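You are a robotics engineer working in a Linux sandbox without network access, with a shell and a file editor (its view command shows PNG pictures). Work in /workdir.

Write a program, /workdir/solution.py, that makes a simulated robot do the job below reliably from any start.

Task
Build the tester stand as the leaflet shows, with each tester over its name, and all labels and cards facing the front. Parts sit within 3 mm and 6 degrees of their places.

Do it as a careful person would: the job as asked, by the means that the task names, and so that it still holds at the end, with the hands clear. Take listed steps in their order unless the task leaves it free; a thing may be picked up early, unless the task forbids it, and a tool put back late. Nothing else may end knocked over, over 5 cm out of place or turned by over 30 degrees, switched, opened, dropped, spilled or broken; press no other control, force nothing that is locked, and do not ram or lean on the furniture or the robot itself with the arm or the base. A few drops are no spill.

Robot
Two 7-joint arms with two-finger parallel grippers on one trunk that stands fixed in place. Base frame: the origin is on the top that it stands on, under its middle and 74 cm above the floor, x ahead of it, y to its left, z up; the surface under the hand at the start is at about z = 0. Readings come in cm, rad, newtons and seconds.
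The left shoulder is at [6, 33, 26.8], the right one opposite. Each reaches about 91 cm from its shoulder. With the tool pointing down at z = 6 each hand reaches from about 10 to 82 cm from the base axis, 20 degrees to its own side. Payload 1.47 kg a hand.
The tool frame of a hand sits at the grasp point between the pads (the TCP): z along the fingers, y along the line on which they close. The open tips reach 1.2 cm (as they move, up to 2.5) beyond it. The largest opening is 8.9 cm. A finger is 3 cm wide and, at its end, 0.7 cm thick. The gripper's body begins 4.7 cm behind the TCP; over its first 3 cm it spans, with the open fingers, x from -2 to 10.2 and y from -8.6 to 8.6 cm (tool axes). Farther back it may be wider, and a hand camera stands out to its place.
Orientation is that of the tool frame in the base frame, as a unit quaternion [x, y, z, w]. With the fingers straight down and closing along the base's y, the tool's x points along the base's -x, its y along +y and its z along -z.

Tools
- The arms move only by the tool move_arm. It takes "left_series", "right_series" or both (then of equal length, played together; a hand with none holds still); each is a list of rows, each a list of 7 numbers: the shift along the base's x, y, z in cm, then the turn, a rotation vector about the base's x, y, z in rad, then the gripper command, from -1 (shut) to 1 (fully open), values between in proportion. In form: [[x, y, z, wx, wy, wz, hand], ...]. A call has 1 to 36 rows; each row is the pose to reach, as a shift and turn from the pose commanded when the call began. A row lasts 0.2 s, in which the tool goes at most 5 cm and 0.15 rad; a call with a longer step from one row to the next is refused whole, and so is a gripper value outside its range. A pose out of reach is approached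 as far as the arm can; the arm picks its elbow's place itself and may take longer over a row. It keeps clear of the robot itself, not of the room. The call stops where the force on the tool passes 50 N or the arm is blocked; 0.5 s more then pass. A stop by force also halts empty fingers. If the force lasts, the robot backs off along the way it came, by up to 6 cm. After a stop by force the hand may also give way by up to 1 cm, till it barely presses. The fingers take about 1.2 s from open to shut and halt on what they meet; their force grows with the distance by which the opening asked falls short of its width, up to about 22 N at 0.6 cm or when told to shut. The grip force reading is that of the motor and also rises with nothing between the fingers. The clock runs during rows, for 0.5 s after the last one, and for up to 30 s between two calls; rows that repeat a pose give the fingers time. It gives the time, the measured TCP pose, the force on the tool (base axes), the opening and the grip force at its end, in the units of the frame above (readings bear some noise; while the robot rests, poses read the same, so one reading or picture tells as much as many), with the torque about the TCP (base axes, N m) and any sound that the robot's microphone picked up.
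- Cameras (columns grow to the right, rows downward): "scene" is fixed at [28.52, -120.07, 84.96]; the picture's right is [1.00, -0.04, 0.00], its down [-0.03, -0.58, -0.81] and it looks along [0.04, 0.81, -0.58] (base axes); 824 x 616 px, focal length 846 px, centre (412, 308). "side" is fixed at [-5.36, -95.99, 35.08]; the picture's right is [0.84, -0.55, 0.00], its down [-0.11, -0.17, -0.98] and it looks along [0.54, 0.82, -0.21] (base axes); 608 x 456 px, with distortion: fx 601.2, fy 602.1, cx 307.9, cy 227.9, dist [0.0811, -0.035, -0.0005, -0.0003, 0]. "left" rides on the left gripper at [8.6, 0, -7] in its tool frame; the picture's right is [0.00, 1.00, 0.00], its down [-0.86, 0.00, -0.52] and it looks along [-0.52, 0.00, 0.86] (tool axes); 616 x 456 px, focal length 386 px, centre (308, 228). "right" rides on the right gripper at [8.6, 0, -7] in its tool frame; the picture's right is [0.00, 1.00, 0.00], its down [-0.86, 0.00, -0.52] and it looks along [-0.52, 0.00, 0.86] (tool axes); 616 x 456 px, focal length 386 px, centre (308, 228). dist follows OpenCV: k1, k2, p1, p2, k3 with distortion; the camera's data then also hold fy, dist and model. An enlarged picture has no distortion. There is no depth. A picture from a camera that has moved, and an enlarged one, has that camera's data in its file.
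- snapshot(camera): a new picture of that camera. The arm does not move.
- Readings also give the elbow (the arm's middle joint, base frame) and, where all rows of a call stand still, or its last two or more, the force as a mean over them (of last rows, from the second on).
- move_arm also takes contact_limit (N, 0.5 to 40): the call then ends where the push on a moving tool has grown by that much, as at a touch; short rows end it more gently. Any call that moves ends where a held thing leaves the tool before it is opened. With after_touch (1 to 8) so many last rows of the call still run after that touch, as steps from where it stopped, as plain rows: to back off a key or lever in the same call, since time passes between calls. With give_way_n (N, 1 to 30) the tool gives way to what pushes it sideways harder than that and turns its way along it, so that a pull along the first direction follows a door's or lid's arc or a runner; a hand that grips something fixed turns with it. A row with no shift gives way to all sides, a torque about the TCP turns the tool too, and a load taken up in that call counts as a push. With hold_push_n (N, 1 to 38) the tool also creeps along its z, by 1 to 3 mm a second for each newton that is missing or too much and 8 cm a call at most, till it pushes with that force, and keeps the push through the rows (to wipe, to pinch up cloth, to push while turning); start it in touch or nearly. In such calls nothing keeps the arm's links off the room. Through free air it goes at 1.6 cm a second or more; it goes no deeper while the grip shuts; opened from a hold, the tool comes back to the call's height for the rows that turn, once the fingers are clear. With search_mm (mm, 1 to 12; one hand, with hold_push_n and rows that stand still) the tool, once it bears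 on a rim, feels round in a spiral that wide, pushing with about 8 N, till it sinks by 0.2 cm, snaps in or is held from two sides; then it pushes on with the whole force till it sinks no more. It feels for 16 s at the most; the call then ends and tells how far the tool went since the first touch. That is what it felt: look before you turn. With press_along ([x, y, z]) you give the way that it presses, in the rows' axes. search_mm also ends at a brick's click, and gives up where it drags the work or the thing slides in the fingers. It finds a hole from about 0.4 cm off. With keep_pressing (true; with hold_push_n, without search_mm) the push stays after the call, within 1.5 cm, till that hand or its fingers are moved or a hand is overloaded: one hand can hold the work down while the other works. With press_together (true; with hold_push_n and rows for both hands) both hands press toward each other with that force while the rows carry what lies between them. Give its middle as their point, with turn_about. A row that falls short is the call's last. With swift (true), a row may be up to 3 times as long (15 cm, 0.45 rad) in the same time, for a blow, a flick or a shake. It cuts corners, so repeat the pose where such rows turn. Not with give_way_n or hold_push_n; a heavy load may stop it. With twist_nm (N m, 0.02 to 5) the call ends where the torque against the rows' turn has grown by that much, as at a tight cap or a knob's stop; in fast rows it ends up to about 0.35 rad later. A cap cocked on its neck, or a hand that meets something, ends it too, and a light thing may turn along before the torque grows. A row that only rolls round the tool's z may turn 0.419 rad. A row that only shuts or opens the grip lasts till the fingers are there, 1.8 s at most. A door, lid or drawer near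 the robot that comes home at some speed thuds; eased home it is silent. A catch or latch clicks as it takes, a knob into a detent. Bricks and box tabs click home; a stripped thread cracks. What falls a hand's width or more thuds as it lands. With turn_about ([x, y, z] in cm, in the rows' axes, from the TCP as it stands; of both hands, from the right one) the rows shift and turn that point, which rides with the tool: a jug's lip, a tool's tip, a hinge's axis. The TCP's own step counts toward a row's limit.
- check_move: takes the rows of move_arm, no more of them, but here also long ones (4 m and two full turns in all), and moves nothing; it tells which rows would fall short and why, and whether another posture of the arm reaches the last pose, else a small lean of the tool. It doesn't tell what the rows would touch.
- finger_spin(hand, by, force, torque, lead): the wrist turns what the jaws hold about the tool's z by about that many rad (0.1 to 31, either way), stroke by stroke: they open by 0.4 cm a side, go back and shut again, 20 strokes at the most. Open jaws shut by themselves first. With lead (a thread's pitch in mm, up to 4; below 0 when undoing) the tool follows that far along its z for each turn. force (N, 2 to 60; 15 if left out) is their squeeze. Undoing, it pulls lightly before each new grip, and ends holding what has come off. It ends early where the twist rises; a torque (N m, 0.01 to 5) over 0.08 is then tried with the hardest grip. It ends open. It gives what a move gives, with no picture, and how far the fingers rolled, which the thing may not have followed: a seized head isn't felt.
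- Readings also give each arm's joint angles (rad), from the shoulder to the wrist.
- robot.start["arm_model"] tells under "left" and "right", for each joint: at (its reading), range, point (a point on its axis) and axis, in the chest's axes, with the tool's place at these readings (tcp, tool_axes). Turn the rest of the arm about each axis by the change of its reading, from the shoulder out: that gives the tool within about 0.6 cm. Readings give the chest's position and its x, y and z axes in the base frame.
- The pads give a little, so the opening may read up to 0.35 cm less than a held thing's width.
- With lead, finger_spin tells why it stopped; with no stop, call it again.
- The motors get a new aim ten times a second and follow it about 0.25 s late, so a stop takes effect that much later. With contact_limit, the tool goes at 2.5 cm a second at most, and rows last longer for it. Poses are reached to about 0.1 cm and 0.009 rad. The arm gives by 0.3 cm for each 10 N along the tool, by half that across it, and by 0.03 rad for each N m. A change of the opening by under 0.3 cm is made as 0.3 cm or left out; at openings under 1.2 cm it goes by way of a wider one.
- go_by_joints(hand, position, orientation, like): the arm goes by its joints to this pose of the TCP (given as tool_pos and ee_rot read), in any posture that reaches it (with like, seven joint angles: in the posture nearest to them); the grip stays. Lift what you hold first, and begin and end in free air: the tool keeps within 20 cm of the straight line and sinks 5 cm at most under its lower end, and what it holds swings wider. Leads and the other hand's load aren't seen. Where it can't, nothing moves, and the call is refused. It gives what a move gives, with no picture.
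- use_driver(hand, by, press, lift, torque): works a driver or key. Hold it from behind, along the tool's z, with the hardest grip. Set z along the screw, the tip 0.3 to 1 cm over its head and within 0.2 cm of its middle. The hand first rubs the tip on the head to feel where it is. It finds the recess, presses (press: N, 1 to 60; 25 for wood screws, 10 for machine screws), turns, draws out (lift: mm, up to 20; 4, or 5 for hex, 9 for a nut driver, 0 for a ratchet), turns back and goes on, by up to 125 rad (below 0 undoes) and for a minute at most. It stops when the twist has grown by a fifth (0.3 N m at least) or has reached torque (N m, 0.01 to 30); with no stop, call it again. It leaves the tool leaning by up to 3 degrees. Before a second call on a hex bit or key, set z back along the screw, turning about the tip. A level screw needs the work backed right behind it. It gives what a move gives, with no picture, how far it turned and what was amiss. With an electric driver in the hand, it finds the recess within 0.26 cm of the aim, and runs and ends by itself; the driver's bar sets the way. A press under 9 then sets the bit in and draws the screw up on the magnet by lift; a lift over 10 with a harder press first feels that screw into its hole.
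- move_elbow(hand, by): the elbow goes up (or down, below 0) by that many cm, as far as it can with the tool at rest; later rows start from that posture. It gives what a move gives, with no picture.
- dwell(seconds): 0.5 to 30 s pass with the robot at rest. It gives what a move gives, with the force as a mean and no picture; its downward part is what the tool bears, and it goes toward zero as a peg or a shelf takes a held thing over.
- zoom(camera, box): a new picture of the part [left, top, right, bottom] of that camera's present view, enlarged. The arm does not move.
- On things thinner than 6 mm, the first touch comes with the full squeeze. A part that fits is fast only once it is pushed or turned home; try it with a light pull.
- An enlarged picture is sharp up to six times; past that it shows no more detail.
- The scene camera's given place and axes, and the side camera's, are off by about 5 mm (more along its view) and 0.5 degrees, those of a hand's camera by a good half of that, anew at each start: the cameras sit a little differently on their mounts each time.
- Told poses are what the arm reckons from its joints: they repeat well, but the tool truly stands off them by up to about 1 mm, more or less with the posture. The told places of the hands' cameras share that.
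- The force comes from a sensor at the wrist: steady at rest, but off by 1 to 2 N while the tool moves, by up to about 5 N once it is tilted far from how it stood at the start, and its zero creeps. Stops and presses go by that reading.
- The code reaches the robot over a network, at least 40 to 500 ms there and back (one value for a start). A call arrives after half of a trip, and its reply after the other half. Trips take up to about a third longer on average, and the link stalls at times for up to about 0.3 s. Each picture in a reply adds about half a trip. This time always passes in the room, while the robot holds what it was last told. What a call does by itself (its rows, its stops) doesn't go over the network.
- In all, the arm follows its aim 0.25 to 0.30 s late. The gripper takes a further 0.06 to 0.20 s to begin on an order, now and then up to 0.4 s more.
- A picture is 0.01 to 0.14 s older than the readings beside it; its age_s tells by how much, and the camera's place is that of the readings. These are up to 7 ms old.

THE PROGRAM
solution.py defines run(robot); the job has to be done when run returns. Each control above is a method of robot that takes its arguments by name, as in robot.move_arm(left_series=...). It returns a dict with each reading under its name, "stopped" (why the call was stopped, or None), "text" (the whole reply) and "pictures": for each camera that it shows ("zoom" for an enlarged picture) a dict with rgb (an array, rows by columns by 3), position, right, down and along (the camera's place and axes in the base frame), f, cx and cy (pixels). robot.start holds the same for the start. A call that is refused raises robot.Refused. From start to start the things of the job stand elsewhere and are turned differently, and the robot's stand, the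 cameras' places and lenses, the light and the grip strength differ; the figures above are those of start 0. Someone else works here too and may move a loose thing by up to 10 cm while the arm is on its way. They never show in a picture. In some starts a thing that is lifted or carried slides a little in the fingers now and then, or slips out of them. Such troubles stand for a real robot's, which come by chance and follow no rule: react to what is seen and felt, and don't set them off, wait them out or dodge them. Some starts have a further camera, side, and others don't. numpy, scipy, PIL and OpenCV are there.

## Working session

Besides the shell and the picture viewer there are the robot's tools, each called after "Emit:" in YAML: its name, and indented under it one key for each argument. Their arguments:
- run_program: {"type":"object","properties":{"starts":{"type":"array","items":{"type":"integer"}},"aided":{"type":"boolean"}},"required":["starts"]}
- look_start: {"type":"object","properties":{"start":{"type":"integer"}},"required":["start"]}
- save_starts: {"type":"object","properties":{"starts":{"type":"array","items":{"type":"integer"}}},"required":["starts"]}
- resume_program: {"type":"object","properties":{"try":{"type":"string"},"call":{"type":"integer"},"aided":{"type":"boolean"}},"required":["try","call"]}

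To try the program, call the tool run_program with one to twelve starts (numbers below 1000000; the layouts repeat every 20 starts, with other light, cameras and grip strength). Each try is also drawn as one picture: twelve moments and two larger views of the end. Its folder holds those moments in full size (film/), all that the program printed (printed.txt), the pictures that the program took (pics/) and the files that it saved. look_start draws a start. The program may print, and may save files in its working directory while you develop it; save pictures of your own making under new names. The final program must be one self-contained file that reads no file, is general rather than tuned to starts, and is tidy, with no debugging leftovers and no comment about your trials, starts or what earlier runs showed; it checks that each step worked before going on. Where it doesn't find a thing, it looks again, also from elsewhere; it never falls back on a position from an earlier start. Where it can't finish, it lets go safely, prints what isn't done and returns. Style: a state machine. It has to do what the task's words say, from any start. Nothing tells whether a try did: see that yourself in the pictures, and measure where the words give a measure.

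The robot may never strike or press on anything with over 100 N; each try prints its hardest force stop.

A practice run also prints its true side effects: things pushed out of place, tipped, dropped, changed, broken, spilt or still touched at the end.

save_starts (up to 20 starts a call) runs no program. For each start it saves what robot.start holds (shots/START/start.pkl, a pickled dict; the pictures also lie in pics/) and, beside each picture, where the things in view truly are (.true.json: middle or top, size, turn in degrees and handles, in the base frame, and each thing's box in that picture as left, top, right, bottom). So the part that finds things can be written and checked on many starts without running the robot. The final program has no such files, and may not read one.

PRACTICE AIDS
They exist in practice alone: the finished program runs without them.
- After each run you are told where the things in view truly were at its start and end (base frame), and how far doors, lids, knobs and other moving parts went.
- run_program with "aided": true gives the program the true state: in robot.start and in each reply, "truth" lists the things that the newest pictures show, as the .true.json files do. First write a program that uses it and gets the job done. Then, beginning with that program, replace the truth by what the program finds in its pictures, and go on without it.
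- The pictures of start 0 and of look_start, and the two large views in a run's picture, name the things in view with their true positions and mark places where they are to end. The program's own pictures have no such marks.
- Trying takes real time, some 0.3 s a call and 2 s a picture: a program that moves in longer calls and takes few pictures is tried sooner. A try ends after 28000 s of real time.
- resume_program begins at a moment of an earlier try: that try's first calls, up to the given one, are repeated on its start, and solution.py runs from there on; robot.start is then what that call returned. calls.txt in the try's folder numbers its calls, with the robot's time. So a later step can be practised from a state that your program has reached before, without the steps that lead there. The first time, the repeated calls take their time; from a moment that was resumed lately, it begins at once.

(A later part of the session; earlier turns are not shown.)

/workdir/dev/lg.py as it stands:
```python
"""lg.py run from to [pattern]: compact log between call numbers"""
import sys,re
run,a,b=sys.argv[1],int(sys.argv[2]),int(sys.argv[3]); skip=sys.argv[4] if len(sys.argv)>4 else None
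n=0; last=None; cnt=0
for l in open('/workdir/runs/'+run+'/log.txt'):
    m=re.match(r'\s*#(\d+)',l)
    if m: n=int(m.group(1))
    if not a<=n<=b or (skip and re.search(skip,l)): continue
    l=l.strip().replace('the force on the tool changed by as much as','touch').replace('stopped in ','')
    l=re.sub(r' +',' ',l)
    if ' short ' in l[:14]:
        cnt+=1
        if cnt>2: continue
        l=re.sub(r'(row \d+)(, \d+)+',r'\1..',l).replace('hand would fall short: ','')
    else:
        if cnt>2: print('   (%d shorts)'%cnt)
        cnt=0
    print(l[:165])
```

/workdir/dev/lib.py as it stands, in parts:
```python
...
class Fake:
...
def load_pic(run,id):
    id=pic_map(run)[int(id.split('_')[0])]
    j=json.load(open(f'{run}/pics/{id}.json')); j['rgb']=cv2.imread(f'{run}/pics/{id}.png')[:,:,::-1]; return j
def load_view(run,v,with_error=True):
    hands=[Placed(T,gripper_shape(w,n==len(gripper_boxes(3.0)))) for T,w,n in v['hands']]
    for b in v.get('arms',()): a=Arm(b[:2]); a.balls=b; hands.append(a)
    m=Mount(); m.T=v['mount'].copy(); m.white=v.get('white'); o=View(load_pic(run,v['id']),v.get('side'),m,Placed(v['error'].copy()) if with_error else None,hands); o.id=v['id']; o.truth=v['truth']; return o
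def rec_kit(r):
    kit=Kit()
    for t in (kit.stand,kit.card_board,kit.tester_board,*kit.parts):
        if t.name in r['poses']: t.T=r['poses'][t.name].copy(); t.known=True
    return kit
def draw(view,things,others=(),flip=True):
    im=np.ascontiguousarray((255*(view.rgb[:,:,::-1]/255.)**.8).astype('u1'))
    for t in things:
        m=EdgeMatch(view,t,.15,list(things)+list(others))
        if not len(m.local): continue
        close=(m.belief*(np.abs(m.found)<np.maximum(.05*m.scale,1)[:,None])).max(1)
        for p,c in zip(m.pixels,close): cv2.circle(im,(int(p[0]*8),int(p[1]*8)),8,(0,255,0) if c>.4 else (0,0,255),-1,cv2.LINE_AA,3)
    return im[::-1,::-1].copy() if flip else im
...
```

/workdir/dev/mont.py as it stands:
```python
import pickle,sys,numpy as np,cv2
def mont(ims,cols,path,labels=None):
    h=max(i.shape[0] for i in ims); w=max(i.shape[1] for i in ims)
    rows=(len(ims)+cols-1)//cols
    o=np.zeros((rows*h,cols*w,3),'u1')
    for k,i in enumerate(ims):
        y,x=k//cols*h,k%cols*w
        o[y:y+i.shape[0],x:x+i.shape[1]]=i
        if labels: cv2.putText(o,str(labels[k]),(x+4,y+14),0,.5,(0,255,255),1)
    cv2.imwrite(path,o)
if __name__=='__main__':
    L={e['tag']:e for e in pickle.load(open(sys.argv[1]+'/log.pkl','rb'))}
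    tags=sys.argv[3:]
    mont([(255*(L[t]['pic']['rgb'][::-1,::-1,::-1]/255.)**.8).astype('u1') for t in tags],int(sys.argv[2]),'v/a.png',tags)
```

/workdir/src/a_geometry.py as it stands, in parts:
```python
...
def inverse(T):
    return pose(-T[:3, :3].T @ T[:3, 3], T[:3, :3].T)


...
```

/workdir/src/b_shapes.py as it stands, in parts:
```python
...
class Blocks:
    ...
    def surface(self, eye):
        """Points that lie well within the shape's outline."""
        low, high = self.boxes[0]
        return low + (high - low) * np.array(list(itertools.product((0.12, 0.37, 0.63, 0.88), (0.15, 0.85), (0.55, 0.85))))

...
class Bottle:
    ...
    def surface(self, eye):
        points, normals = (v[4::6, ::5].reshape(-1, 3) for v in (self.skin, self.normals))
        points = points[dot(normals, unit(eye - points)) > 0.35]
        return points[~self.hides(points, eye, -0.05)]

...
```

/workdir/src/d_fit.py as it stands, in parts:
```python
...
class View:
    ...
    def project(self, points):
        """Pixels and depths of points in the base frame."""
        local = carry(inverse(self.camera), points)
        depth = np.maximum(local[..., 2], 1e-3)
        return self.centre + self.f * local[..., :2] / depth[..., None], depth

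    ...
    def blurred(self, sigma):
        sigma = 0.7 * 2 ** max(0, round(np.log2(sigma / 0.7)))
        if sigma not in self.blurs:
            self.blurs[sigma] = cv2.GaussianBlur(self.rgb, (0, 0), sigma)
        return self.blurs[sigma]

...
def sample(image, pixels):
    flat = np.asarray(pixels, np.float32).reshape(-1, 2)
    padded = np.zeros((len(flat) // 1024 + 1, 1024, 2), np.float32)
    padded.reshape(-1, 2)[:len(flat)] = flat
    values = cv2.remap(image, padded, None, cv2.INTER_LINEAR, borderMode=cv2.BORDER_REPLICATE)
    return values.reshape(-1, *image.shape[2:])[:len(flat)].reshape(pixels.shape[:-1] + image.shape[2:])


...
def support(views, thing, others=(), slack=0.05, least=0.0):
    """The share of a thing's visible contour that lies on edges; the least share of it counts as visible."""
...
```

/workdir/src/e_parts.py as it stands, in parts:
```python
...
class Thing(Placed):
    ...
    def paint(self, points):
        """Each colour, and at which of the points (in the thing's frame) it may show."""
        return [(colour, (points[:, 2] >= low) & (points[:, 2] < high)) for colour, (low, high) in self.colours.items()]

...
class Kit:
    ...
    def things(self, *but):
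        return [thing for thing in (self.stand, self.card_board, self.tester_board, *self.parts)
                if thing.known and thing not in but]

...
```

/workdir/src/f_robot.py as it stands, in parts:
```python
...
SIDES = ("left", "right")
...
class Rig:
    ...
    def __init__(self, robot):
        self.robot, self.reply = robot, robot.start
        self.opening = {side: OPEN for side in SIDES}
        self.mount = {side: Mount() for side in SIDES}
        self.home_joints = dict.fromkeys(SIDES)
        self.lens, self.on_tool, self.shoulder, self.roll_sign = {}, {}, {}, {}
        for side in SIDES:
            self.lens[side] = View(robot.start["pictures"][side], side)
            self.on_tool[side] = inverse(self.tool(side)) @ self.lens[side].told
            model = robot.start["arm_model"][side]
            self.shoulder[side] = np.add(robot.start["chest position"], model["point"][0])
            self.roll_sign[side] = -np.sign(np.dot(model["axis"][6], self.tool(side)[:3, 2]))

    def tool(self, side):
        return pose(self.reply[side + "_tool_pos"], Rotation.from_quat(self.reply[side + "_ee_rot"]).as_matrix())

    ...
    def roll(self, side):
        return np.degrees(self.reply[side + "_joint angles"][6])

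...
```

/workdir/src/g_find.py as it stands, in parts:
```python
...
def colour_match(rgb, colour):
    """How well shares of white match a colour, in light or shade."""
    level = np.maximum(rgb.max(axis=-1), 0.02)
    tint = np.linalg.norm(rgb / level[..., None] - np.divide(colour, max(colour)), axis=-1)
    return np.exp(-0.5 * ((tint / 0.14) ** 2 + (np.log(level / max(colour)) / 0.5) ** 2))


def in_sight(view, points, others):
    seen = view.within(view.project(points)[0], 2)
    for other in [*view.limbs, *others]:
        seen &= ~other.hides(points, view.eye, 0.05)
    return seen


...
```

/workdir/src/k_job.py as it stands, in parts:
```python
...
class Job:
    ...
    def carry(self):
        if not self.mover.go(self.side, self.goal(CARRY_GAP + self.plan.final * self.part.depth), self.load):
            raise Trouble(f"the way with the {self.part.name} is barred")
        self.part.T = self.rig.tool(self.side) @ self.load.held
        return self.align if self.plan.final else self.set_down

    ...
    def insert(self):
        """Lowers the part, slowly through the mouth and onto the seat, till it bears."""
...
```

Emit:
run_program:
  starts: [5,6,7]
  aided: true

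```text
start 5: the program crashed; ended at 129 s after 76 calls; force stops 0; side effects: none; picture: runs/017_start5/film.png
truly, at the start (base frame, cm): tester stand middle [23.4, 13.5, 1.2], turned -89.0 degrees; plinth middle [22.1, -5.2, 2.2], turned -148.0 degrees; night lotion tester middle [31.6, -15.1, 5.9], turned 87.0 degrees; hand lotion tester middle [21.7, -17.5, 5.4], turned -85.0 degrees; foot talc tester middle [30.5, -7.4, 4.8], turned -85.0 degrees; grooved post middle [26.0, 43.0, 5.8], turned -90.0 degrees; grooved post middle [26.0, 30.0, 5.8], turned -90.0 degrees; header card middle [32.7, 36.5, 9.3], turned -90.0 degrees; price ticket middle [20.7, 36.5, 2.7], turned -90.0 degrees; baby t-shirt middle [49.1, 12.9, 3.8], its own corners (two of the hem, then the upper outer ends) [[44.3, 9.4, 0.6], [47.6, 10.8, 0.6], [57.3, 7.9, 1.1], [45.5, 22.2, 0.5]], the middle of its top edge [57.2, 17.4, 1.1], 24% lying open; linen basket middle [48.5, 14.0, 3.5], turned -90.0 degrees; card board middle [26.5, 36.5, 1.9], turned -90.0 degrees; tester stand leaflet middle [54.7, -24.9, 13.3], turned -95.0 degrees; tester board middle [26.1, -12.3, 0.3], turned -85.0 degrees
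truly, at the end (base frame, cm): tester stand middle [23.4, 13.5, 1.2], turned -89.0 degrees; plinth middle [22.1, -5.2, 2.2], turned -148.0 degrees; night lotion tester middle [31.6, -15.1, 5.9], turned 87.0 degrees; hand lotion tester middle [21.7, -17.5, 5.4], turned -85.0 degrees; foot talc tester middle [30.5, -7.4, 4.8], turned -85.0 degrees; grooved post middle [26.0, 43.0, 5.8], turned -90.0 degrees; grooved post middle [26.0, 30.0, 5.8], turned -90.0 degrees; header card middle [32.7, 36.5, 9.3], turned -90.0 degrees; price ticket middle [20.7, 36.5, 2.7], turned -90.0 degrees; tester board middle [26.1, -12.3, 0.3], turned -85.0 degrees; card board middle [26.5, 36.5, 1.9], turned -90.0 degrees
Traceback (most recent call last):
  File "solution.py", line 2209, in run
    try: JOB.run()
         ~~~~~~~^^
  File "solution.py", line 1828, in run
    state = state()
  File "solution.py", line 2191, in g
    try: r=f(s,*a)
           ~^^^^^^
  File "solution.py", line 1847, in survey
    eyes.find(kit.stand, [side])
    ~~~~~~~~~^^^^^^^^^^^^^^^^^^^
  File "solution.py", line 1663, in find
    self.hunt(thing, near, sides)
    ~~~~~~~~~^^^^^^^^^^^^^^^^^^^^
  File "solution.py", line 1653, in hunt
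    views = self.take_stock(sides or nearer_first(place), place)
  File "solution.py", line 1644, in take_stock
    if self.has_strayed(thing, views):
       ~~~~~~~~~~~~~~~~^^^^^^^^^^^^^^
  File "solution.py", line 2175, in _st
    r=_strayed(s,thing,views)
  File "solution.py", line 1638, in has_strayed
    return bool(clear) and (support(clear, thing, others, 0.2) < 0.45 or not has_colours(clear, thing, others))
                                                                             ~~~~~~~~~~~^^^^^^^^^^^^^^^^^^^^^^
  File "solution.py", line 1050, in has_colours
    rgb = sample(view.blurred(1.4), view.project(carry(thing.T, local))[0]) / view.mount.white
          ~~~~~~~~~~~~~~~~~~~~~~~~~~~~~~~~~~~~~~~~~~~~~~~~~~~~~~~~~~~~~~~~~~^~~~~~~~~~~~~~~~~~
TypeError: unsupported operand type(s) for /: 'float' and 'NoneType'

start 6: the program ran to its end; ended at 724 s after 396 calls; force stops 0; side effects: none; picture: runs/017_start6/film.png
truly, at the start (base frame, cm): tester stand middle [18.9, 0.8, 1.2], turned -97.0 degrees; plinth middle [19.9, -19.4, 2.2], turned -32.0 degrees; night lotion tester middle [26.3, -28.3, 5.9], turned -90.0 degrees; hand lotion tester middle [16.7, -28.3, 5.4], turned -90.0 degrees; foot talc tester middle [26.3, -19.0, 4.8], turned -90.0 degrees; grooved post middle [21.0, 33.0, 5.8], turned -90.0 degrees; grooved post middle [21.0, 20.0, 5.8], turned -90.0 degrees; header card middle [27.7, 26.5, 9.3], turned -90.0 degrees; price ticket middle [15.7, 26.5, 2.7], turned -90.0 degrees; baby t-shirt middle [44.1, 3.0, 3.8], its own corners (two of the hem, then the upper outer ends) [[39.3, -0.6, 0.6], [42.6, 0.8, 0.6], [52.3, -2.1, 1.1], [40.5, 12.2, 0.5]], the middle of its top edge [52.2, 7.5, 1.1], 24% lying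 open; linen basket middle [43.5, 4.0, 3.5], turned -90.0 degrees; card board middle [21.5, 26.5, 1.9], turned -90.0 degrees; tester stand leaflet middle [48.5, -38.2, 13.3], turned -83.0 degrees; tester board middle [21.5, -23.5, 0.3], turned -90.0 degrees
truly, at the end (base frame, cm): tester stand middle [18.9, 0.8, 1.2], turned -97.0 degrees; plinth middle [16.1, -18.0, 2.8], turned 43.0 degrees; night lotion tester middle [26.3, -28.3, 5.9], turned -90.0 degrees; hand lotion tester middle [16.7, -28.3, 5.4], turned -90.0 degrees; foot talc tester middle [26.3, -19.0, 4.8], turned -90.0 degrees; grooved post middle [22.0, -8.7, 5.4], turned 82.0 degrees; grooved post middle [24.2, 9.4, 5.4], turned -97.0 degrees; header card middle [23.1, 0.3, 10.9], turned -97.0 degrees; price ticket middle [15.7, 26.5, 2.7], turned -90.0 degrees; pump head middle [21.0, -72.0, 18.9], turned -90.0 degrees; tester stand leaflet middle [48.5, -38.2, 13.3], turned -83.0 degrees; screw collar middle [21.0, -70.0, 13.5], turned -90.0 degrees; lotion pump middle [21.0, -70.0, 12.0], turned -90.0 degrees; bulk lotion bottle middle [21.0, -70.0, 6.9], turned -90.0 degrees
Trouble: the plinth is not between the fingers.
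Trouble: the left hand was stopped on its way: stopped in row 6 (left hand): the held thing left the tool; the commanded pose is now the measured one.
Trouble: no hand can take the plinth.
Trouble: no hand can take the plinth.
Trouble: no hand can take the plinth.
Trouble: no hand can take the plinth.
Trouble: no hand can take the plinth.
Trouble: no hand can take the plinth.
Trouble: no hand can take the plinth.
Not done: plinth, night lotion, foot talc, hand lotion, price ticket.

start 7: the program ran to its end; ended at 1096 s after 677 calls; force stops 0; side effects: none; picture: runs/017_start7/film.png
truly, at the start (base frame, cm): tester stand middle [26.1, 2.7, 1.2], turned -79.0 degrees; plinth middle [17.6, -17.7, 2.2], turned -178.0 degrees; night lotion tester middle [27.8, -29.3, 5.9], turned -2.0 degrees; hand lotion tester middle [19.4, -26.6, 5.4], turned -98.0 degrees; foot talc tester middle [30.3, -18.7, 4.8], turned -98.0 degrees; grooved post middle [26.0, 33.0, 5.8], turned -90.0 degrees; grooved post middle [26.0, 20.0, 5.8], turned -90.0 degrees; header card middle [32.7, 26.5, 9.3], turned -90.0 degrees; price ticket middle [20.7, 26.5, 2.7], turned -90.0 degrees; baby t-shirt middle [49.1, 3.0, 3.8], its own corners (two of the hem, then the upper outer ends) [[44.3, -0.6, 0.6], [47.6, 0.8, 0.6], [57.3, -2.1, 1.1], [45.5, 12.2, 0.5]], the middle of its top edge [57.2, 7.5, 1.1], 24% lying open; card board middle [26.5, 26.5, 1.9], turned -90.0 degrees; linen basket middle [48.5, 4.0, 3.5], turned -90.0 degrees; tester board middle [24.9, -22.5, 0.3], turned -98.0 degrees; tester stand leaflet middle [54.2, -37.7, 13.3], turned -79.0 degrees
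truly, at the end (base frame, cm): tester stand middle [26.1, 2.7, 1.2], turned -79.0 degrees; plinth middle [25.9, 2.7, 3.2], turned -80.0 degrees; night lotion tester middle [25.9, 2.7, 8.6], turned -78.0 degrees; hand lotion tester middle [24.6, 9.7, 5.7], turned -78.0 degrees; foot talc tester middle [27.3, -4.4, 5.1], turned -80.0 degrees; grooved post middle [28.5, 12.4, 5.4], turned -79.0 degrees; grooved post middle [31.9, -5.6, 5.4], turned -80.0 degrees; header card middle [30.3, 3.3, 10.9], turned -79.0 degrees; price ticket middle [21.7, 1.9, 3.1], turned -79.0 degrees; pump head middle [26.0, -72.0, 18.9], turned -90.0 degrees; screw collar middle [26.0, -70.0, 13.5], turned -90.0 degrees; lotion pump middle [26.0, -70.0, 12.0], turned -90.0 degrees; tester stand leaflet middle [54.2, -37.7, 13.3], turned -79.0 degrees; bulk lotion bottle middle [26.0, -70.0, 6.9], turned -90.0 degrees; card board middle [26.5, 26.5, 1.9], turned -90.0 degrees
The tester stand is built.
```

```bash
cd /workdir; python3 dev/lg.py 017_start5 0 100 | cut -c1-150; echo; python3 dev/lg.py 017_start6 0 90 | grep "search\|STRAY"|cut -c1-150; python3 dev/lg.py 017_start6 235 345 "measure_load|stand ->"| cut -c1-150
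```

```text
#0 t=0 rt=0 SURVEY
#14 search stand -> True [23.31 13.47 0. ] y-89.2 t0.1 err [-0.09 -0.03 0. ] dyaw -0.2 sup 0.98 cpu 1
#29 calibrate stand left -> True [23.41 13.54 0. ] y-89.0 t0.0 err [0.01 0.04 0. ] dyaw -0.0 sup [0.99, 0.99, 0.99, 0.98]
#42 search card board -> True [26.47 36.54 -0.06] y-89.7 t0.1 err [-0.04 0.04 -0.06] dyaw 0.3 sup 0.88 cpu 1
#43 search right post -> True [26.03 30.09 0.72] y-90.2 t0.2 err [ 0.03 0.07 -0.08] dyaw -0.2 sup 0.83 cpu 1
#44 search left post -> True [25.95 43.07 0.73] y-90.7 t0.2 err [-0.04 0.08 -0.07] dyaw -0.7 sup 0.87 cpu 1
#44 search header card -> True [32.81 36.66 0.7 ] y-89.9 t0.2 err [ 0.08 0.17 -0.1 ] dyaw 0.1 sup 0.98 cpu 0
#44 search price ticket -> True [20.85 36.55 0.76] y-89.6 t2.9 err [ 0.05 0.05 -0.04] dyaw 0.4 sup 0.93 cpu 0
#48 short right row 3 (row 3: the arm would meet the other arm; short by 8.7 cm and 0.14 rad; no clear posture reaches the last pose from
#49 short right row 3 (row 3: the arm would meet the other arm; short by 6.2 cm and 0.14 rad; no clear posture reaches the last pose from
   (26 shorts)
TROUBLE unsupported operand type(s) for /: 'float' and 'NoneType'
END cpu 7 rss 245 MB

#12 search stand -> True [19.06 0.85 -0. ] y-96.6 t0.1 err [ 0.15 0.05 -0. ] dyaw 0.4 sup 0.98 cpu 1
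#42 search card board -> True [21.56 26.48 -0.1 ] y-89.9 t0.1 err [ 0.06 -0.02 -0.1 ] dyaw 0.1 sup 0.88 cpu 6
#44 search right post -> True [21.01 32.98 0.71] y-90.7 t0.1 err [ 0.01 -0.01 -0.09] dyaw -0.7 sup 0.74 cpu 2
#50 search left post -> True [21.06 19.95 0.7 ] y91.8 t0.2 err [ 0.04 -0.04 -0.1 ] dyaw -178.2 sup 0.45 cpu 20
#50 search header card -> True [27.88 26.48 0.68] y-90.0 t0.4 err [ 0.12 -0. -0.12] dyaw 0.0 sup 0.93 cpu 0
#51 search price ticket -> True [15.7 26.47 0.71] y-89.9 t0.1 err [-0. -0.03 -0.09] dyaw 0.1 sup 0.88 cpu 1
#82 search tester board -> True [ 21.42 -23.51 0.03] y-90.2 t0.1 err [-0.08 -0.01 0.03] dyaw -0.2 sup 0.92 cpu 1
#82 search plinth -> True [ 19.87 -19.37 0.62] y148.4 t0.1 err [-0.03 0.02 0.02] dyaw -179.6 sup 0.91 cpu 1
#82 search night lotion -> True [ 26.22 -28.33 0.59] y91.2 t0.0 err [-0.08 -0.03 -0.01] dyaw -178.8 sup 0.91 cpu 2
#83 search foot talc -> True [ 26.28 -19.02 0.66] y90.0 t0.1 err [-0.01 -0.03 0.09] dyaw -180.0 sup 0.88 cpu 3
#84 search hand lotion -> True [ 16.66 -28.29 0.63] y90.8 t0.2 err [-0.05 0. 0.09] dyaw -179.2 sup 0.91 cpu 2
miss 0.108 held-nominal [ 0.21 -0.02 -0.12 0.05 0.04 0.06]
#259 t=447 rt=241 INSERT header card
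#260 move_arm left [23.07, 0.58, 17.82] F [0.4, 0.0, -0.2] w 0.29
#261 move_arm left [23.1, 0.53, 17.78] F [0.3, 0.0, 0.7] w 0.29 row 4 (left hand): touch w
left 0.02
#261 t=457 rt=245 RELEASE header card
#263 move_arm left [23.1, 0.59, 24.51] F [0.3, 0.2, 0.1] w 1.28
#263 t=462 rt=246 VERIFY header card
#271 measure_seated header card -> True [23.14 0.24 2.44] y-96.6 t0.1 err [ 0.05 -0.05 0.04] dyaw 0.4 sup [0.98, 1.0, 1.0, 0.84, 1.0, 0.96]
#271 measure_seated stand -> False [18.94 0.79 0.02] y-96.7 t0.1 err [ 0.04 -0.01 0.02] dyaw 0.3 sup [0.96, 0.95, 0.92, 0.97, 0.94, 0.91]
on stand [ 0.06 0.01 0.01 -0.11 0.02 0.09]
#271 t=464 rt=251 CHOOSE header card
#271 t=464 rt=251 LOCATE plinth
#276 track plinth right -> True [ 19.99 -19.26 0.72] y148.4 t3.9 err [0.04 0.04 0.12] dyaw -179.6 sup [1.0]
#276 t=474 rt=254 MAKE_PLAN plinth
plan left cost 4.5 w 4.4 yaw 148>-135 lean -15 relay [ 16.93 -18. 0.65] y-135.0 t0.0
#281 t=480 rt=261 APPROACH plinth
#285 track plinth left -> True [ 19.9 -19.39 0.67] y148.4 t0.0 err [0. 0.01 0.07] dyaw -179.6 sup [0.99]
#286 t=494 rt=265 TAKE plinth
#288 move_arm left [19.62, -19.16, 4.41] F [0.3, 0.3, 0.4] w 6.16
#289 track plinth left -> True [ 19.89 -19.35 0.68] y148.4 t0.1 err [-0. 0.05 0.08] dyaw -179.6 sup [0.98]
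width 4.40 held-nominal [-0.01 -0. 0.07 -0.07 0.16 -0.03]
#290 t=505 rt=268 LIFT plinth
#291 move_arm left [19.62, -19.13, 15.09] F [0.3, 0.4, -0.6] w 4.4
#292 check_load plinth left -> True [ 19.97 -19.32 11.33] y148.5 t0.0 err [-0.03 0.08 0.13] dyaw 179.5 sup [0.94]
weight 1.0
#292 t=510 rt=271 CARRY plinth
#294 t=516 rt=274 SET_DOWN plinth
#295 check_load plinth left -> True [ 16.96 -17.97 3.88] y-135.1 t0.1 err [-0.04 0.03 0.08] dyaw 179.9 sup [0.95]
#297 move_arm left [16.63, -18.22, 4.94] F [0.5, 0.4, -0.5] w 4.4
#298 move_arm left [16.57, -18.25, 4.42] F [0.2, 0.0, 0.4] w 4.4 row 7 (left hand): touch w
#300 move_arm left [16.64, -18.3, 14.87] F [0.3, 0.2, 0.0] w 5.44
#300 t=529 rt=280 CHOOSE plinth
#300 t=529 rt=280 LOCATE plinth
#308 track plinth right -> True [ 16.84 -18. 0.62] y-135.5 t0.1 err [-0.06 0. 0.02] dyaw 179.5 sup [1.0]
#308 t=550 rt=285 MAKE_PLAN plinth
plan left cost 1.6 w 5.8 yaw -45>-7 lean 7 final
#311 t=554 rt=287 APPROACH plinth
#315 track plinth left -> True [ 16.84 -17.95 0.68] y-135.3 t0.1 err [-0.05 0.05 0.08] dyaw 179.7 sup [1.0]
#316 t=564 rt=291 TAKE plinth
#318 move_arm left [16.17, -17.26, 4.55] F [0.1, 0.2, 0.4] w 7.65
#319 track plinth left -> False [ 16.84 -17.95 0.68] y-135.3 t0.1 err [-0.05 0.05 0.08] dyaw 179.7 sup [0.99]
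TROUBLE the plinth is not between the fingers
#319 t=571 rt=293 RECOVER plinth
#320 move_arm left [16.18, -17.22, 22.07] F [0.4, 0.3, 0.2] w 7.65
#320 t=580 rt=296 CHOOSE plinth
#320 t=580 rt=296 LOCATE plinth
#325 track plinth right -> True [ 16.85 -18. 0.65] y-135.4 t0.1 err [-0.05 -0.01 0.05] dyaw 179.6 sup [1.0]
#325 t=589 rt=299 MAKE_PLAN plinth
plan left cost 1.6 w 5.8 yaw -45>-7 lean 7 final
#328 t=593 rt=301 APPROACH plinth
#332 track plinth left -> True [ 16.86 -17.96 0.7 ] y-135.3 t0.1 err [-0.04 0.04 0.1 ] dyaw 179.7 sup [1.0]
#333 t=602 rt=304 TAKE plinth
#335 move_arm left [16.17, -17.25, 4.56] F [0.3, 0.5, 0.3] w 7.65
#336 track plinth left -> True [ 16.85 -17.95 0.69] y-135.2 t0.0 err [-0.05 0.05 0.09] dyaw 179.8 sup [1.0]
width 5.79 held-nominal [-0.02 -0.02 0.01 0.04 0.34 -0.28]
#337 t=613 rt=307 LIFT plinth
#338 move_arm left [16.16, -17.23, 7.86] F [0.4, 0.2, -0.3] w 5.79
#339 check_load plinth left -> True [ 16.83 -17.95 3.93] y-134.9 t0.2 err [-0.08 -0.05 0.13] dyaw -179.9 sup [0.98]
weight 0.6
#339 t=615 rt=309 CARRY plinth
#341 move_arm left [16.17, -17.27, 22.96] F [0.6, -0.2, 0.5] w 2.27 row 6 (left hand): the held thing left the tool; the commanded p
TROUBLE the left hand was stopped on its way: row 6 (left hand): the held thing left the tool; the commanded pose is now the measured one
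#341 t=618 rt=310 RECOVER plinth
```

```bash
cd /workdir; python3 dev/lg.py 017_start6 341 400 | cut -c1-170 | head -30; tail -8 runs/017_start5/arm.txt; grep "#48 \|#49 " runs/017_start5/log.txt; python3 - <<'E'
import sys; sys.path.insert(0,'/workdir/dev')
from lib import *
run='/workdir/runs/017_start6'; R=pickle.load(open(run+'/rec.pkl','rb'))
ims=[];lab=[]
r=[r for r in R if r['n']==319][-1]; kit=rec_kit(r); v=r['views'][-1]; w=load_view(run,v); ims.append(draw(w,[kit.plinth])); lab.append(v['id'])
for n in (43,44,45): ims.append(load_pic(run,'%d_zoom'%n)['rgb'][::-1,::-1,::-1].copy()); lab.append(str(n))
r=[r for r in R if r['tag']=='search'][-1]; kit=rec_kit(r)
for v in r['views'][-1:]:
    w=load_view(run,v); ims.append(draw(w,[kit.plinth])); lab.append(v['id'])
r=R[-1]; kit=rec_kit(r)
for v in r['views'][-1:]:
    w=load_view(run,v); ims.append(draw(w,[kit.plinth])); lab.append(v['id']); print(v['truth']['plinth'])
mont(ims,3,'/workdir/v/a.png',lab)
E
```

```text
#341 move_arm left [16.17, -17.27, 22.96] F [0.6, -0.2, 0.5] w 2.27 row 6 (left hand): the held thing left the tool; the commanded p
TROUBLE the left hand was stopped on its way: row 6 (left hand): the held thing left the tool; the commanded pose is now the measured one
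#341 t=618 rt=310 RECOVER plinth
#361 search plinth -> True [ 15.35 -17.21 2.28] y42.7 t78.7 err [ 0.31 -0.36 -0.21] dyaw -0.3 ttilt 90 sup 0.70 cpu 17
#361 t=637 rt=341 CHOOSE plinth
#361 t=637 rt=341 LOCATE plinth
#364 track plinth right -> True [ 15.51 -17.05 1.8 ] y43.7 t78.8 err [ 0.48 -0.2 -0.69] dyaw 0.7 ttilt 90 sup [0.89]
#364 t=659 rt=342 MAKE_PLAN plinth
TROUBLE no hand can take the plinth
#366 t=664 rt=345 RECOVER plinth
#366 t=664 rt=345 CHOOSE plinth
#366 t=664 rt=345 LOCATE plinth
#369 track plinth right -> True [ 15.71 -16.99 1.53] y44.4 t79.1 err [ 0.68 -0.13 -0.97] dyaw 1.4 ttilt 90 sup [0.88]
#369 t=670 rt=347 MAKE_PLAN plinth
TROUBLE no hand can take the plinth
#371 t=674 rt=351 RECOVER plinth
#371 t=674 rt=351 CHOOSE plinth
#371 t=674 rt=351 LOCATE plinth
#374 track plinth right -> True [ 15.74 -16.87 1.69] y44.9 t79.9 err [ 0.72 -0.02 -0.83] dyaw 1.9 ttilt 90 sup [0.9]
#374 t=680 rt=353 MAKE_PLAN plinth
TROUBLE no hand can take the plinth
#376 t=684 rt=356 RECOVER plinth
#376 t=684 rt=356 CHOOSE plinth
#376 t=684 rt=356 LOCATE plinth
#379 track plinth right -> True [ 15.79 -16.84 1.72] y45.1 t79.8 err [ 0.76 0. -0.8 ] dyaw 2.1 ttilt 90 sup [0.93]
#379 t=690 rt=358 MAKE_PLAN plinth
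TROUBLE no hand can take the plinth
#381 t=694 rt=361 RECOVER plinth
#381 t=694 rt=361 CHOOSE plinth
#381 t=694 rt=361 LOCATE plinth
32 move_arm left [21.89, 35.15, 33.39] yaw -60 q [ 12 -65  -9 143  -8 101 127] elbow [-17.59, 39.1, 43.9] easy 126
35 move_arm left [21.75, 23.03, 33.34] yaw 140 q [ 79 -66 -21 141 -20 103  26] elbow [3.31, 57.79, 43.09] easy 7
36 move_arm left [21.69, 16.92, 33.36] yaw 60 q [112 -67 -31 136 -29 106 -30] elbow [17.81, 55.59, 42.19] easy -59
39 move_arm left [24.76, 26.11, 35.05] yaw -0 q [126 -89 -34 124 -29 131 -80] elbow [25.4, 55.1, 31.6] easy -150
40 move_elbow left [24.76, 26.1, 35.03] yaw -0 q [  62  -50  -27  130  -10  107 -137] elbow [-0.99, 51.1, 49.41] easy -150
46 move_arm left [33.99, 47.85, 40.02] yaw 60 q [  39  -45  -39  114  -27  103 -117] elbow [-5.59, 46.72, 50.59] easy -133
47 go_by_joints left [33.96, 47.86, 39.96] yaw 60 q [-102  -49   41  113   30  106  176] elbow [13.5, 14.7, 49.0] easy -133
67 move_arm right [15.46, 0.1, 31.14] yaw 60 q [  64  -35    9  137    3   68 -169] elbow [-0.19, -44.01, 53.79] easy -148
      #48 short right hand would fall short: row 3 (row 3: the arm would meet the other arm; short by 8.7 cm and 0.14 rad; no clear posture reaches the last pose from
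      #49 short right hand would fall short: row 3 (row 3: the arm would meet the other arm; short by 6.2 cm and 0.14 rad; no clear posture reaches the last pose from
[{'name': 'plinth', 'centre': [16.1, -18.0, 2.8], 'size': [5.8, 4.4, 3.2], 'yaw': 43.0, 'tilt': 90, 'foot_top_z': [0.6, 5.0]}]
```

View /workdir/v/a.png

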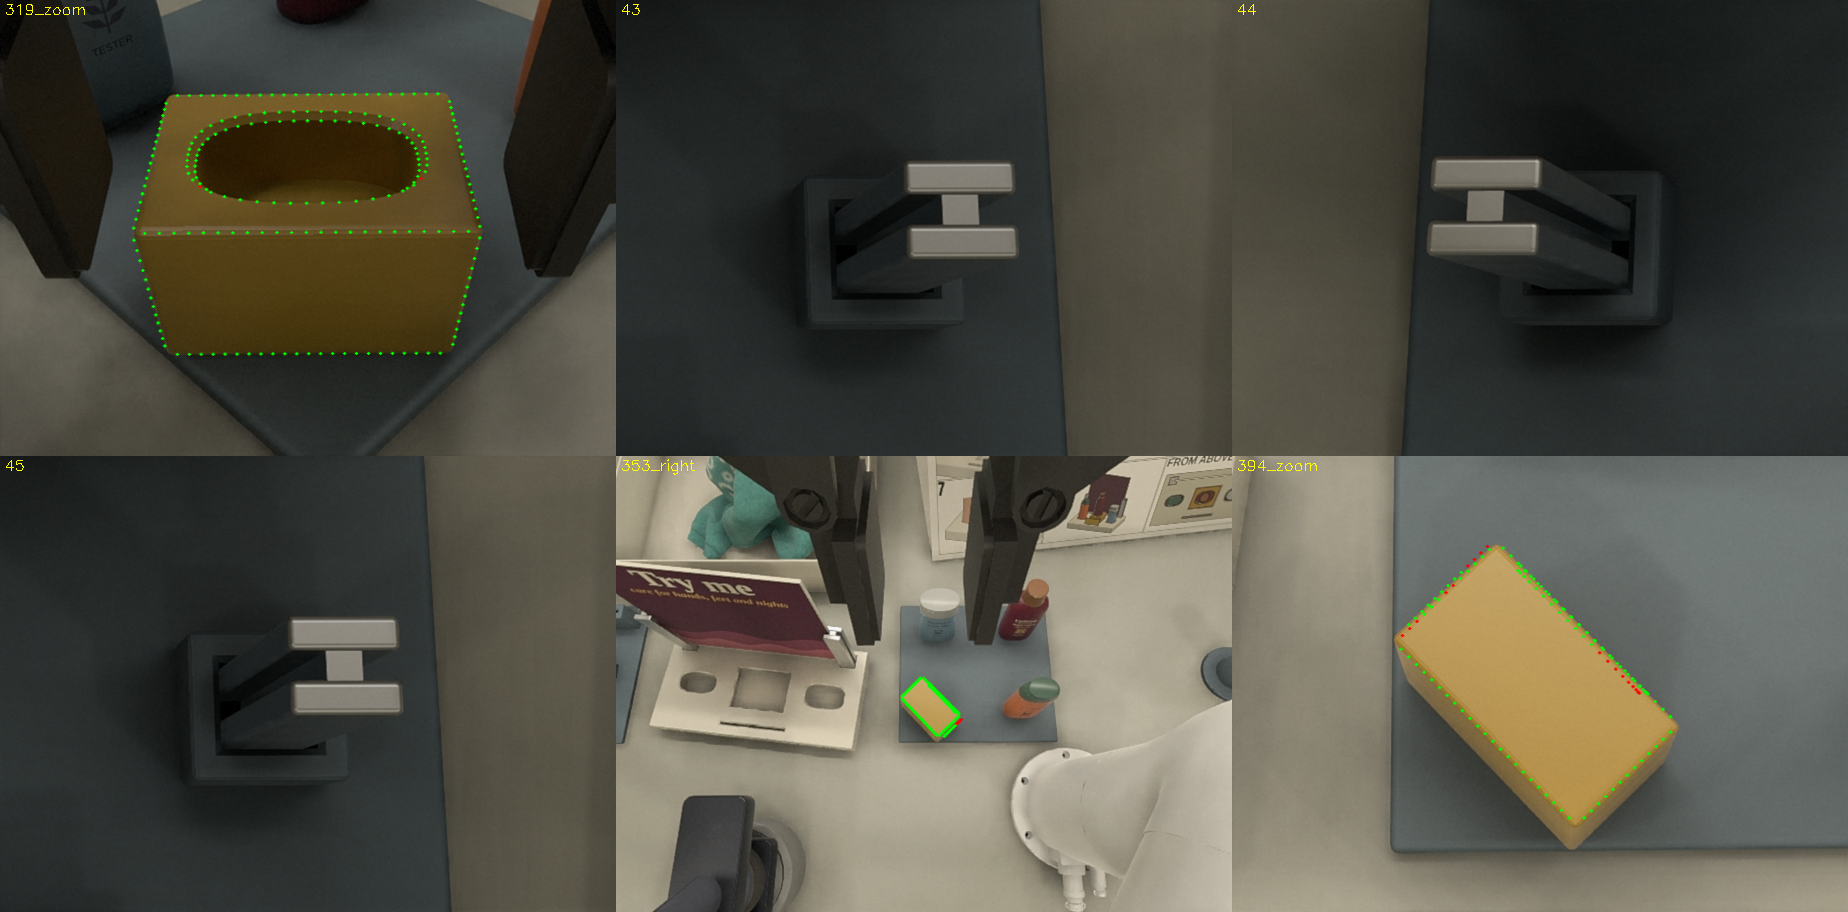

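```bash
cd /workdir; python3 - <<'E'
import sys; sys.path.insert(0,'/workdir/dev')
from lib import *
for n in range(20):
    s=Fake(n).start; print(n,*[(np.degrees(s[h+'_joint angles']).round().astype(int),np.round(s[h+'_elbow']).astype(int),np.round(s[h+'_tool_pos']).astype(int)) for h in SIDES].__repr__().replace('array','').replace(' ','').replace('(','').replace(')','').split('xx'),np.round(s['chest position'],1))
E
grep -h go_by_joints runs/01[67]_*/arm.txt | cut -d' ' -f3- | cut -c1-120 | sort | uniq | head -20
```

```text
0 [[81,-34,-46,118,-24,87,-138],[8,47,53],[41,21,34],[78,-23,-48,124,-18,74,-142],[8,-42,55],[43,-17,28]] [ 0.  -0.  26.8]
1 [[52,-8,-22,116,-3,72,-149],[8,34,56],[45,12,28],[64,-41,-43,131,-27,82,-148],[2,-49,52],[40,-30,29]] [ 0.  -0.  26.8]
2 [[83,-37,-46,117,-26,91,-137],[8,48,52],[41,22,35],[61,-21,-22,122,-8,77,-138],[5,-39,56],[37,-11,31]] [-0.   0.  26.8]
3 [[97,-34,-81,109,-34,79,-155],[13,48,52],[53,33,27],[83,-24,-50,122,-19,74,-140],[9,-42,55],[43,-17,28]] [-0.  -0.  26.8]
4 [[5,5,24,107,-2,69,-150],[13,30,56],[50,10,26],[88,-39,-61,126,-34,77,-138],[10,-50,51],[45,-25,25]] [-0.  -0.  26.8]
5 [[-38,-28,12,128,6,79,152],[0,26,55],[38,46,32],[29,21,13,83,-5,77,-138],[19,-25,52],[51,3,27]] [-0.  -0.  26.8]
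6 [[46,-11,-19,125,-4,66,-151],[7,35,56],[44,15,25],[59,-28,-22,122,-10,84,-139],[3,-42,55],[36,-15,34]] [ 0.  -0.  26.8]
7 [[38,-20,-16,128,-6,71,-155],[3,37,56],[42,20,28],[60,-24,-21,118,-8,84,-139],[4,-40,56],[37,-13,35]] [ 0.   0.  26.8]
8 [[84,-40,-46,118,-28,92,-136],[8,49,52],[40,23,35],[43,-17,-7,114,-2,83,-142],[4,-36,56],[38,-10,35]] [-0.  -0.  26.8]
9 [[39,-14,-14,128,-4,65,-153],[5,35,56],[43,17,25],[81,-29,-50,126,-22,75,-139],[8,-45,54],[42,-19,27]] [ 0.  -0.  26.8]
10 [[25,5,12,101,-1,74,-142],[12,29,56],[46,3,29],[67,-54,-35,128,-29,100,-141],[0,-54,47],[34,-31,35]] [ 0.   0.  26.8]
11 [[28,2,5,116,0,63,-147],[11,30,56],[46,7,22],[73,-43,-41,126,-27,89,-139],[4,-50,51],[38,-26,33]] [ 0.  -0.  26.8]
12 [[69,-15,-40,123,-10,69,-146],[8,38,56],[44,15,26],[62,-31,-25,126,-13,82,-138],[3,-44,54],[36,-16,33]] [-0.  -0.  26.8]
13 [[62,-28,-24,123,-11,84,-138],[3,43,55],[36,15,34],[52,-10,-24,123,-4,66,-150],[8,-34,56],[44,-14,25]] [-0.   0.  26.8]
14 [[61,-25,-24,125,-10,77,-138],[4,41,55],[37,13,31],[59,-29,-22,123,-10,84,-140],[3,-42,55],[36,-16,34]] [-0.  -0.  26.8]
15 [[29,1,5,111,0,68,-146],[11,30,56],[46,6,25],[77,-35,-69,121,-34,76,-159],[8,-49,52],[49,-38,25]] [ 0.   0.  26.8]
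16 [[83,-45,-59,125,-38,83,-142],[8,52,50],[44,30,27],[62,-23,-23,121,-9,80,-138],[5,-40,56],[37,-12,33]] [-0.  -0.  26.8]
17 [[40,-12,-14,121,-3,71,-152],[6,35,57],[44,15,28],[83,-25,-52,127,-20,70,-140],[9,-43,55],[43,-17,25]] [ 0.  -0.  26.8]
18 [[60,-14,-32,122,-8,71,-148],[7,37,56],[44,15,28],[79,-31,-66,123,-30,74,-154],[8,-47,53],[48,-32,25]] [-0.   0.  26.8]
19 [[61,-22,-22,119,-8,82,-138],[5,40,56],[37,12,34],[64,-29,-25,122,-12,85,-138],[4,-43,55],[36,-16,35]] [-0.  -0.  26.8]
left [33.96, 47.86, 39.96] yaw 60 q [-102  -49   41  113   30  106  176] elbow [13.5, 14.7, 49.0] easy -133
left [33.97, 47.9, 39.99] yaw 60 q [  21  -37  -31  115  -18   98 -127] elbow [-6.01, 40.59, 53.02] easy -133
left [33.98, 47.81, 40.04] yaw 60 q [  21  -37  -31  115  -18   97 -127] elbow [-6.09, 40.49, 52.9] easy -133
left [33.98, 47.82, 39.96] yaw 60 q [  15  -35  -28  115  -16   96 -130] elbow [-5.9, 38.81, 53.49] easy -133
left [33.98, 47.87, 39.94] yaw 60 q [  15  -35  -28  115  -16   96 -130] elbow [-5.91, 38.71, 53.48] easy -133
left [33.99, 47.8, 39.93] yaw 60 q [  21  -37  -31  115  -18   97 -127] elbow [-5.99, 40.6, 53.01] easy -133
left [33.99, 47.81, 39.99] yaw 60 q [  15  -35  -28  115  -15   96 -130] elbow [-5.81, 38.72, 53.51] easy -133
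left [34.0, 47.78, 40.02] yaw 60 q [  15  -35  -28  115  -16   96 -130] elbow [-5.78, 38.71, 53.49] easy -133
left [34.0, 47.84, 39.95] yaw 60 q [  15  -35  -28  115  -16   96 -130] elbow [-5.91, 38.71, 53.51] easy -133
left [34.0, 47.87, 39.97] yaw 60 q [  15  -35  -28  115  -16   96 -130] elbow [-5.79, 38.81, 53.51] easy -133
left [34.01, 47.86, 39.99] yaw 60 q [  21  -37  -31  115  -18   98 -127] elbow [-5.89, 40.49, 53.01] easy -133
left [34.02, 47.83, 40.0] yaw 60 q [  21  -37  -31  115  -18   97 -127] elbow [-5.98, 40.61, 53.0] easy -133
left [34.03, 47.86, 39.96] yaw 60 q [  15  -35  -28  115  -15   96 -130] elbow [-5.79, 38.72, 53.52] easy -133
left [34.04, 47.85, 40.01] yaw 60 q [  21  -37  -31  115  -18   98 -127] elbow [-5.9, 40.59, 52.99] easy -133
left [34.04, 47.93, 39.97] yaw 60 q [  15  -35  -28  115  -16   96 -130] elbow [-5.79, 38.8, 53.5] easy -133
left [34.05, 47.85, 40.02] yaw 60 q [  21  -37  -31  115  -18   98 -127] elbow [-6.01, 40.59, 52.98] easy -133
right [33.94, -47.86, 40.03] yaw -60 q [  36  -43  -38  114  -25  102 -118] elbow [-5.81, -45.7, 50.99] easy -133
right [33.95, -47.83, 40.06] yaw -60 q [  36  -43  -37  114  -25  102 -118] elbow [-5.91, -45.7, 50.89] easy -133
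right [33.95, -47.87, 39.98] yaw -60 q [  37  -44  -38  114  -26  102 -118] elbow [-5.91, -45.99, 50.79] easy -133
right [33.96, -47.85, 39.99] yaw -60 q [  37  -44  -38  114  -26  102 -118] elbow [-5.91, -45.89, 50.79] easy -133
```

```bash
cd /workdir; cat > dev/col.py <<'E'
from lib import *
import collections
S=collections.defaultdict(list)
for run in sys.argv[1:]:
    R=pickle.load(open(run+'/rec.pkl','rb'))
    for r in R:
        if r['tag'] not in('track','check_load') or not r['views']: continue
        kit=rec_kit(r); t=[t for t in kit.things() if t.name==r['things'][0]][0]
        v=r['views'][-1]
        if v.get('white') is None or not t.colours: continue
        w=load_view(run,v); others=kit.things(t)
        if support([w],t,others)<.8: continue
        local=t.shape.surface(carry(inverse(t.T),w.eye)); local=local[in_sight(w,carry(t.T,local),[o for o in others if isinstance(o,Part)])]
        if len(local)<3: continue
        rgb=sample(w.blurred(1.4),w.project(carry(t.T,local))[0])/w.mount.white
        m=np.max([colour_match(rgb,c)*s for c,s in t.paint(local)],axis=0).mean()
        S[t.name].append((round(float(m),2),run[-10:],r['n'],np.median(rgb,0).round(2)))
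for k,v in S.items():
    v.sort(key=lambda e:e[0]); print(k,len(v),[e[0] for e in v][::max(1,len(v)//8)],v[0][1:],v[1][1:])
E
cd dev; python3 col.py ../runs/017_start6 ../runs/017_start7
```

```text
header card 9 [0.35, 0.42, 0.46, 0.57, 0.65, 0.71, 0.79, 0.84, 0.91] ('017_start6', 221, array([1.14, 1.14, 1.17], dtype=float32)) ('017_start6', 213, array([0.94, 0.95, 0.95], dtype=float32))
plinth 23 [0.29, 0.35, 0.42, 0.43, 0.47, 0.49, 0.52, 0.55, 0.55, 0.56, 0.71, 0.85] ('017_start6', 319, array([0.41, 0.32, 0.09], dtype=float32)) ('017_start6', 336, array([0.43, 0.33, 0.11], dtype=float32))
night lotion 5 [0.52, 0.54, 0.6, 0.69, 0.75] ('017_start7', 369, array([0.22, 0.11, 0.12], dtype=float32)) ('017_start7', 373, array([0.26, 0.13, 0.14], dtype=float32))
foot talc 5 [0.74, 0.77, 0.87, 0.89, 0.91] ('017_start7', 439, array([0.35, 0.41, 0.48], dtype=float32)) ('017_start7', 435, array([0.31, 0.38, 0.44], dtype=float32))
hand lotion 11 [0.56, 0.6, 0.62, 0.68, 0.72, 0.73, 0.8, 0.8, 0.82, 0.85, 0.89] ('017_start7', 514, array([0.41, 0.31, 0.23], dtype=float32)) ('017_start7', 511, array([0.46, 0.32, 0.22], dtype=float32))
price ticket 5 [0.55, 0.62, 0.63, 0.67, 0.84] ('017_start7', 602, array([0.77, 0.77, 0.77], dtype=float32)) ('017_start7', 595, array([0.74, 0.74, 0.72], dtype=float32))
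```

```bash
cd /workdir; cat > dev/moved.py <<'E'
import pickle,sys,numpy as np
for run in sys.argv[1:]:
    try: R=pickle.load(open(run+'/rec.pkl','rb'))
    except Exception as e: continue
    last={}; o=[]
    for r in R:
        for v in r['views']:
            for k,c in (v.get('truth') or {}).items():
                if len(c)!=1 or k=='grooved post' or 'centre' not in c[0]: continue
                p=np.array(c[0]['centre']); n=int(v['id'].split('_')[0])
                if k in last and n>last[k][1] and np.linalg.norm((p-last[k][0])[:2])>.4 and abs(p[2]-last[k][0][2])<.3 and p[2]<9.5: o.append('%s #%d %s'%(k[:12],n,np.round(p-last[k][0],1)[:2]))
                if k not in last or n>last[k][1]: last[k]=(p,n)
    print(run[5:],o[:6])
E
python3 dev/moved.py runs/01*
```

```text
010_start0 []
011_start1 []
011_start10 []
011_start2 []
011_start3 []
011_start4 []
011_start5 []
011_start6 []
011_start7 []
011_start8 []
011_start9 []
012_start0 []
012_start3 []
013_start0 []
013_start3 []
014_start1 []
014_start2 []
014_start4 []
014_start5 []
014_start6 []
014_start8 []
016_start6 ['header card #127 [0.5 0. ]', 'price ticket #177 [ 0.3 -0.3]']
017_start5 []
017_start6 []
017_start7 ['price ticket #608 [  1.2 -24.8]']
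```

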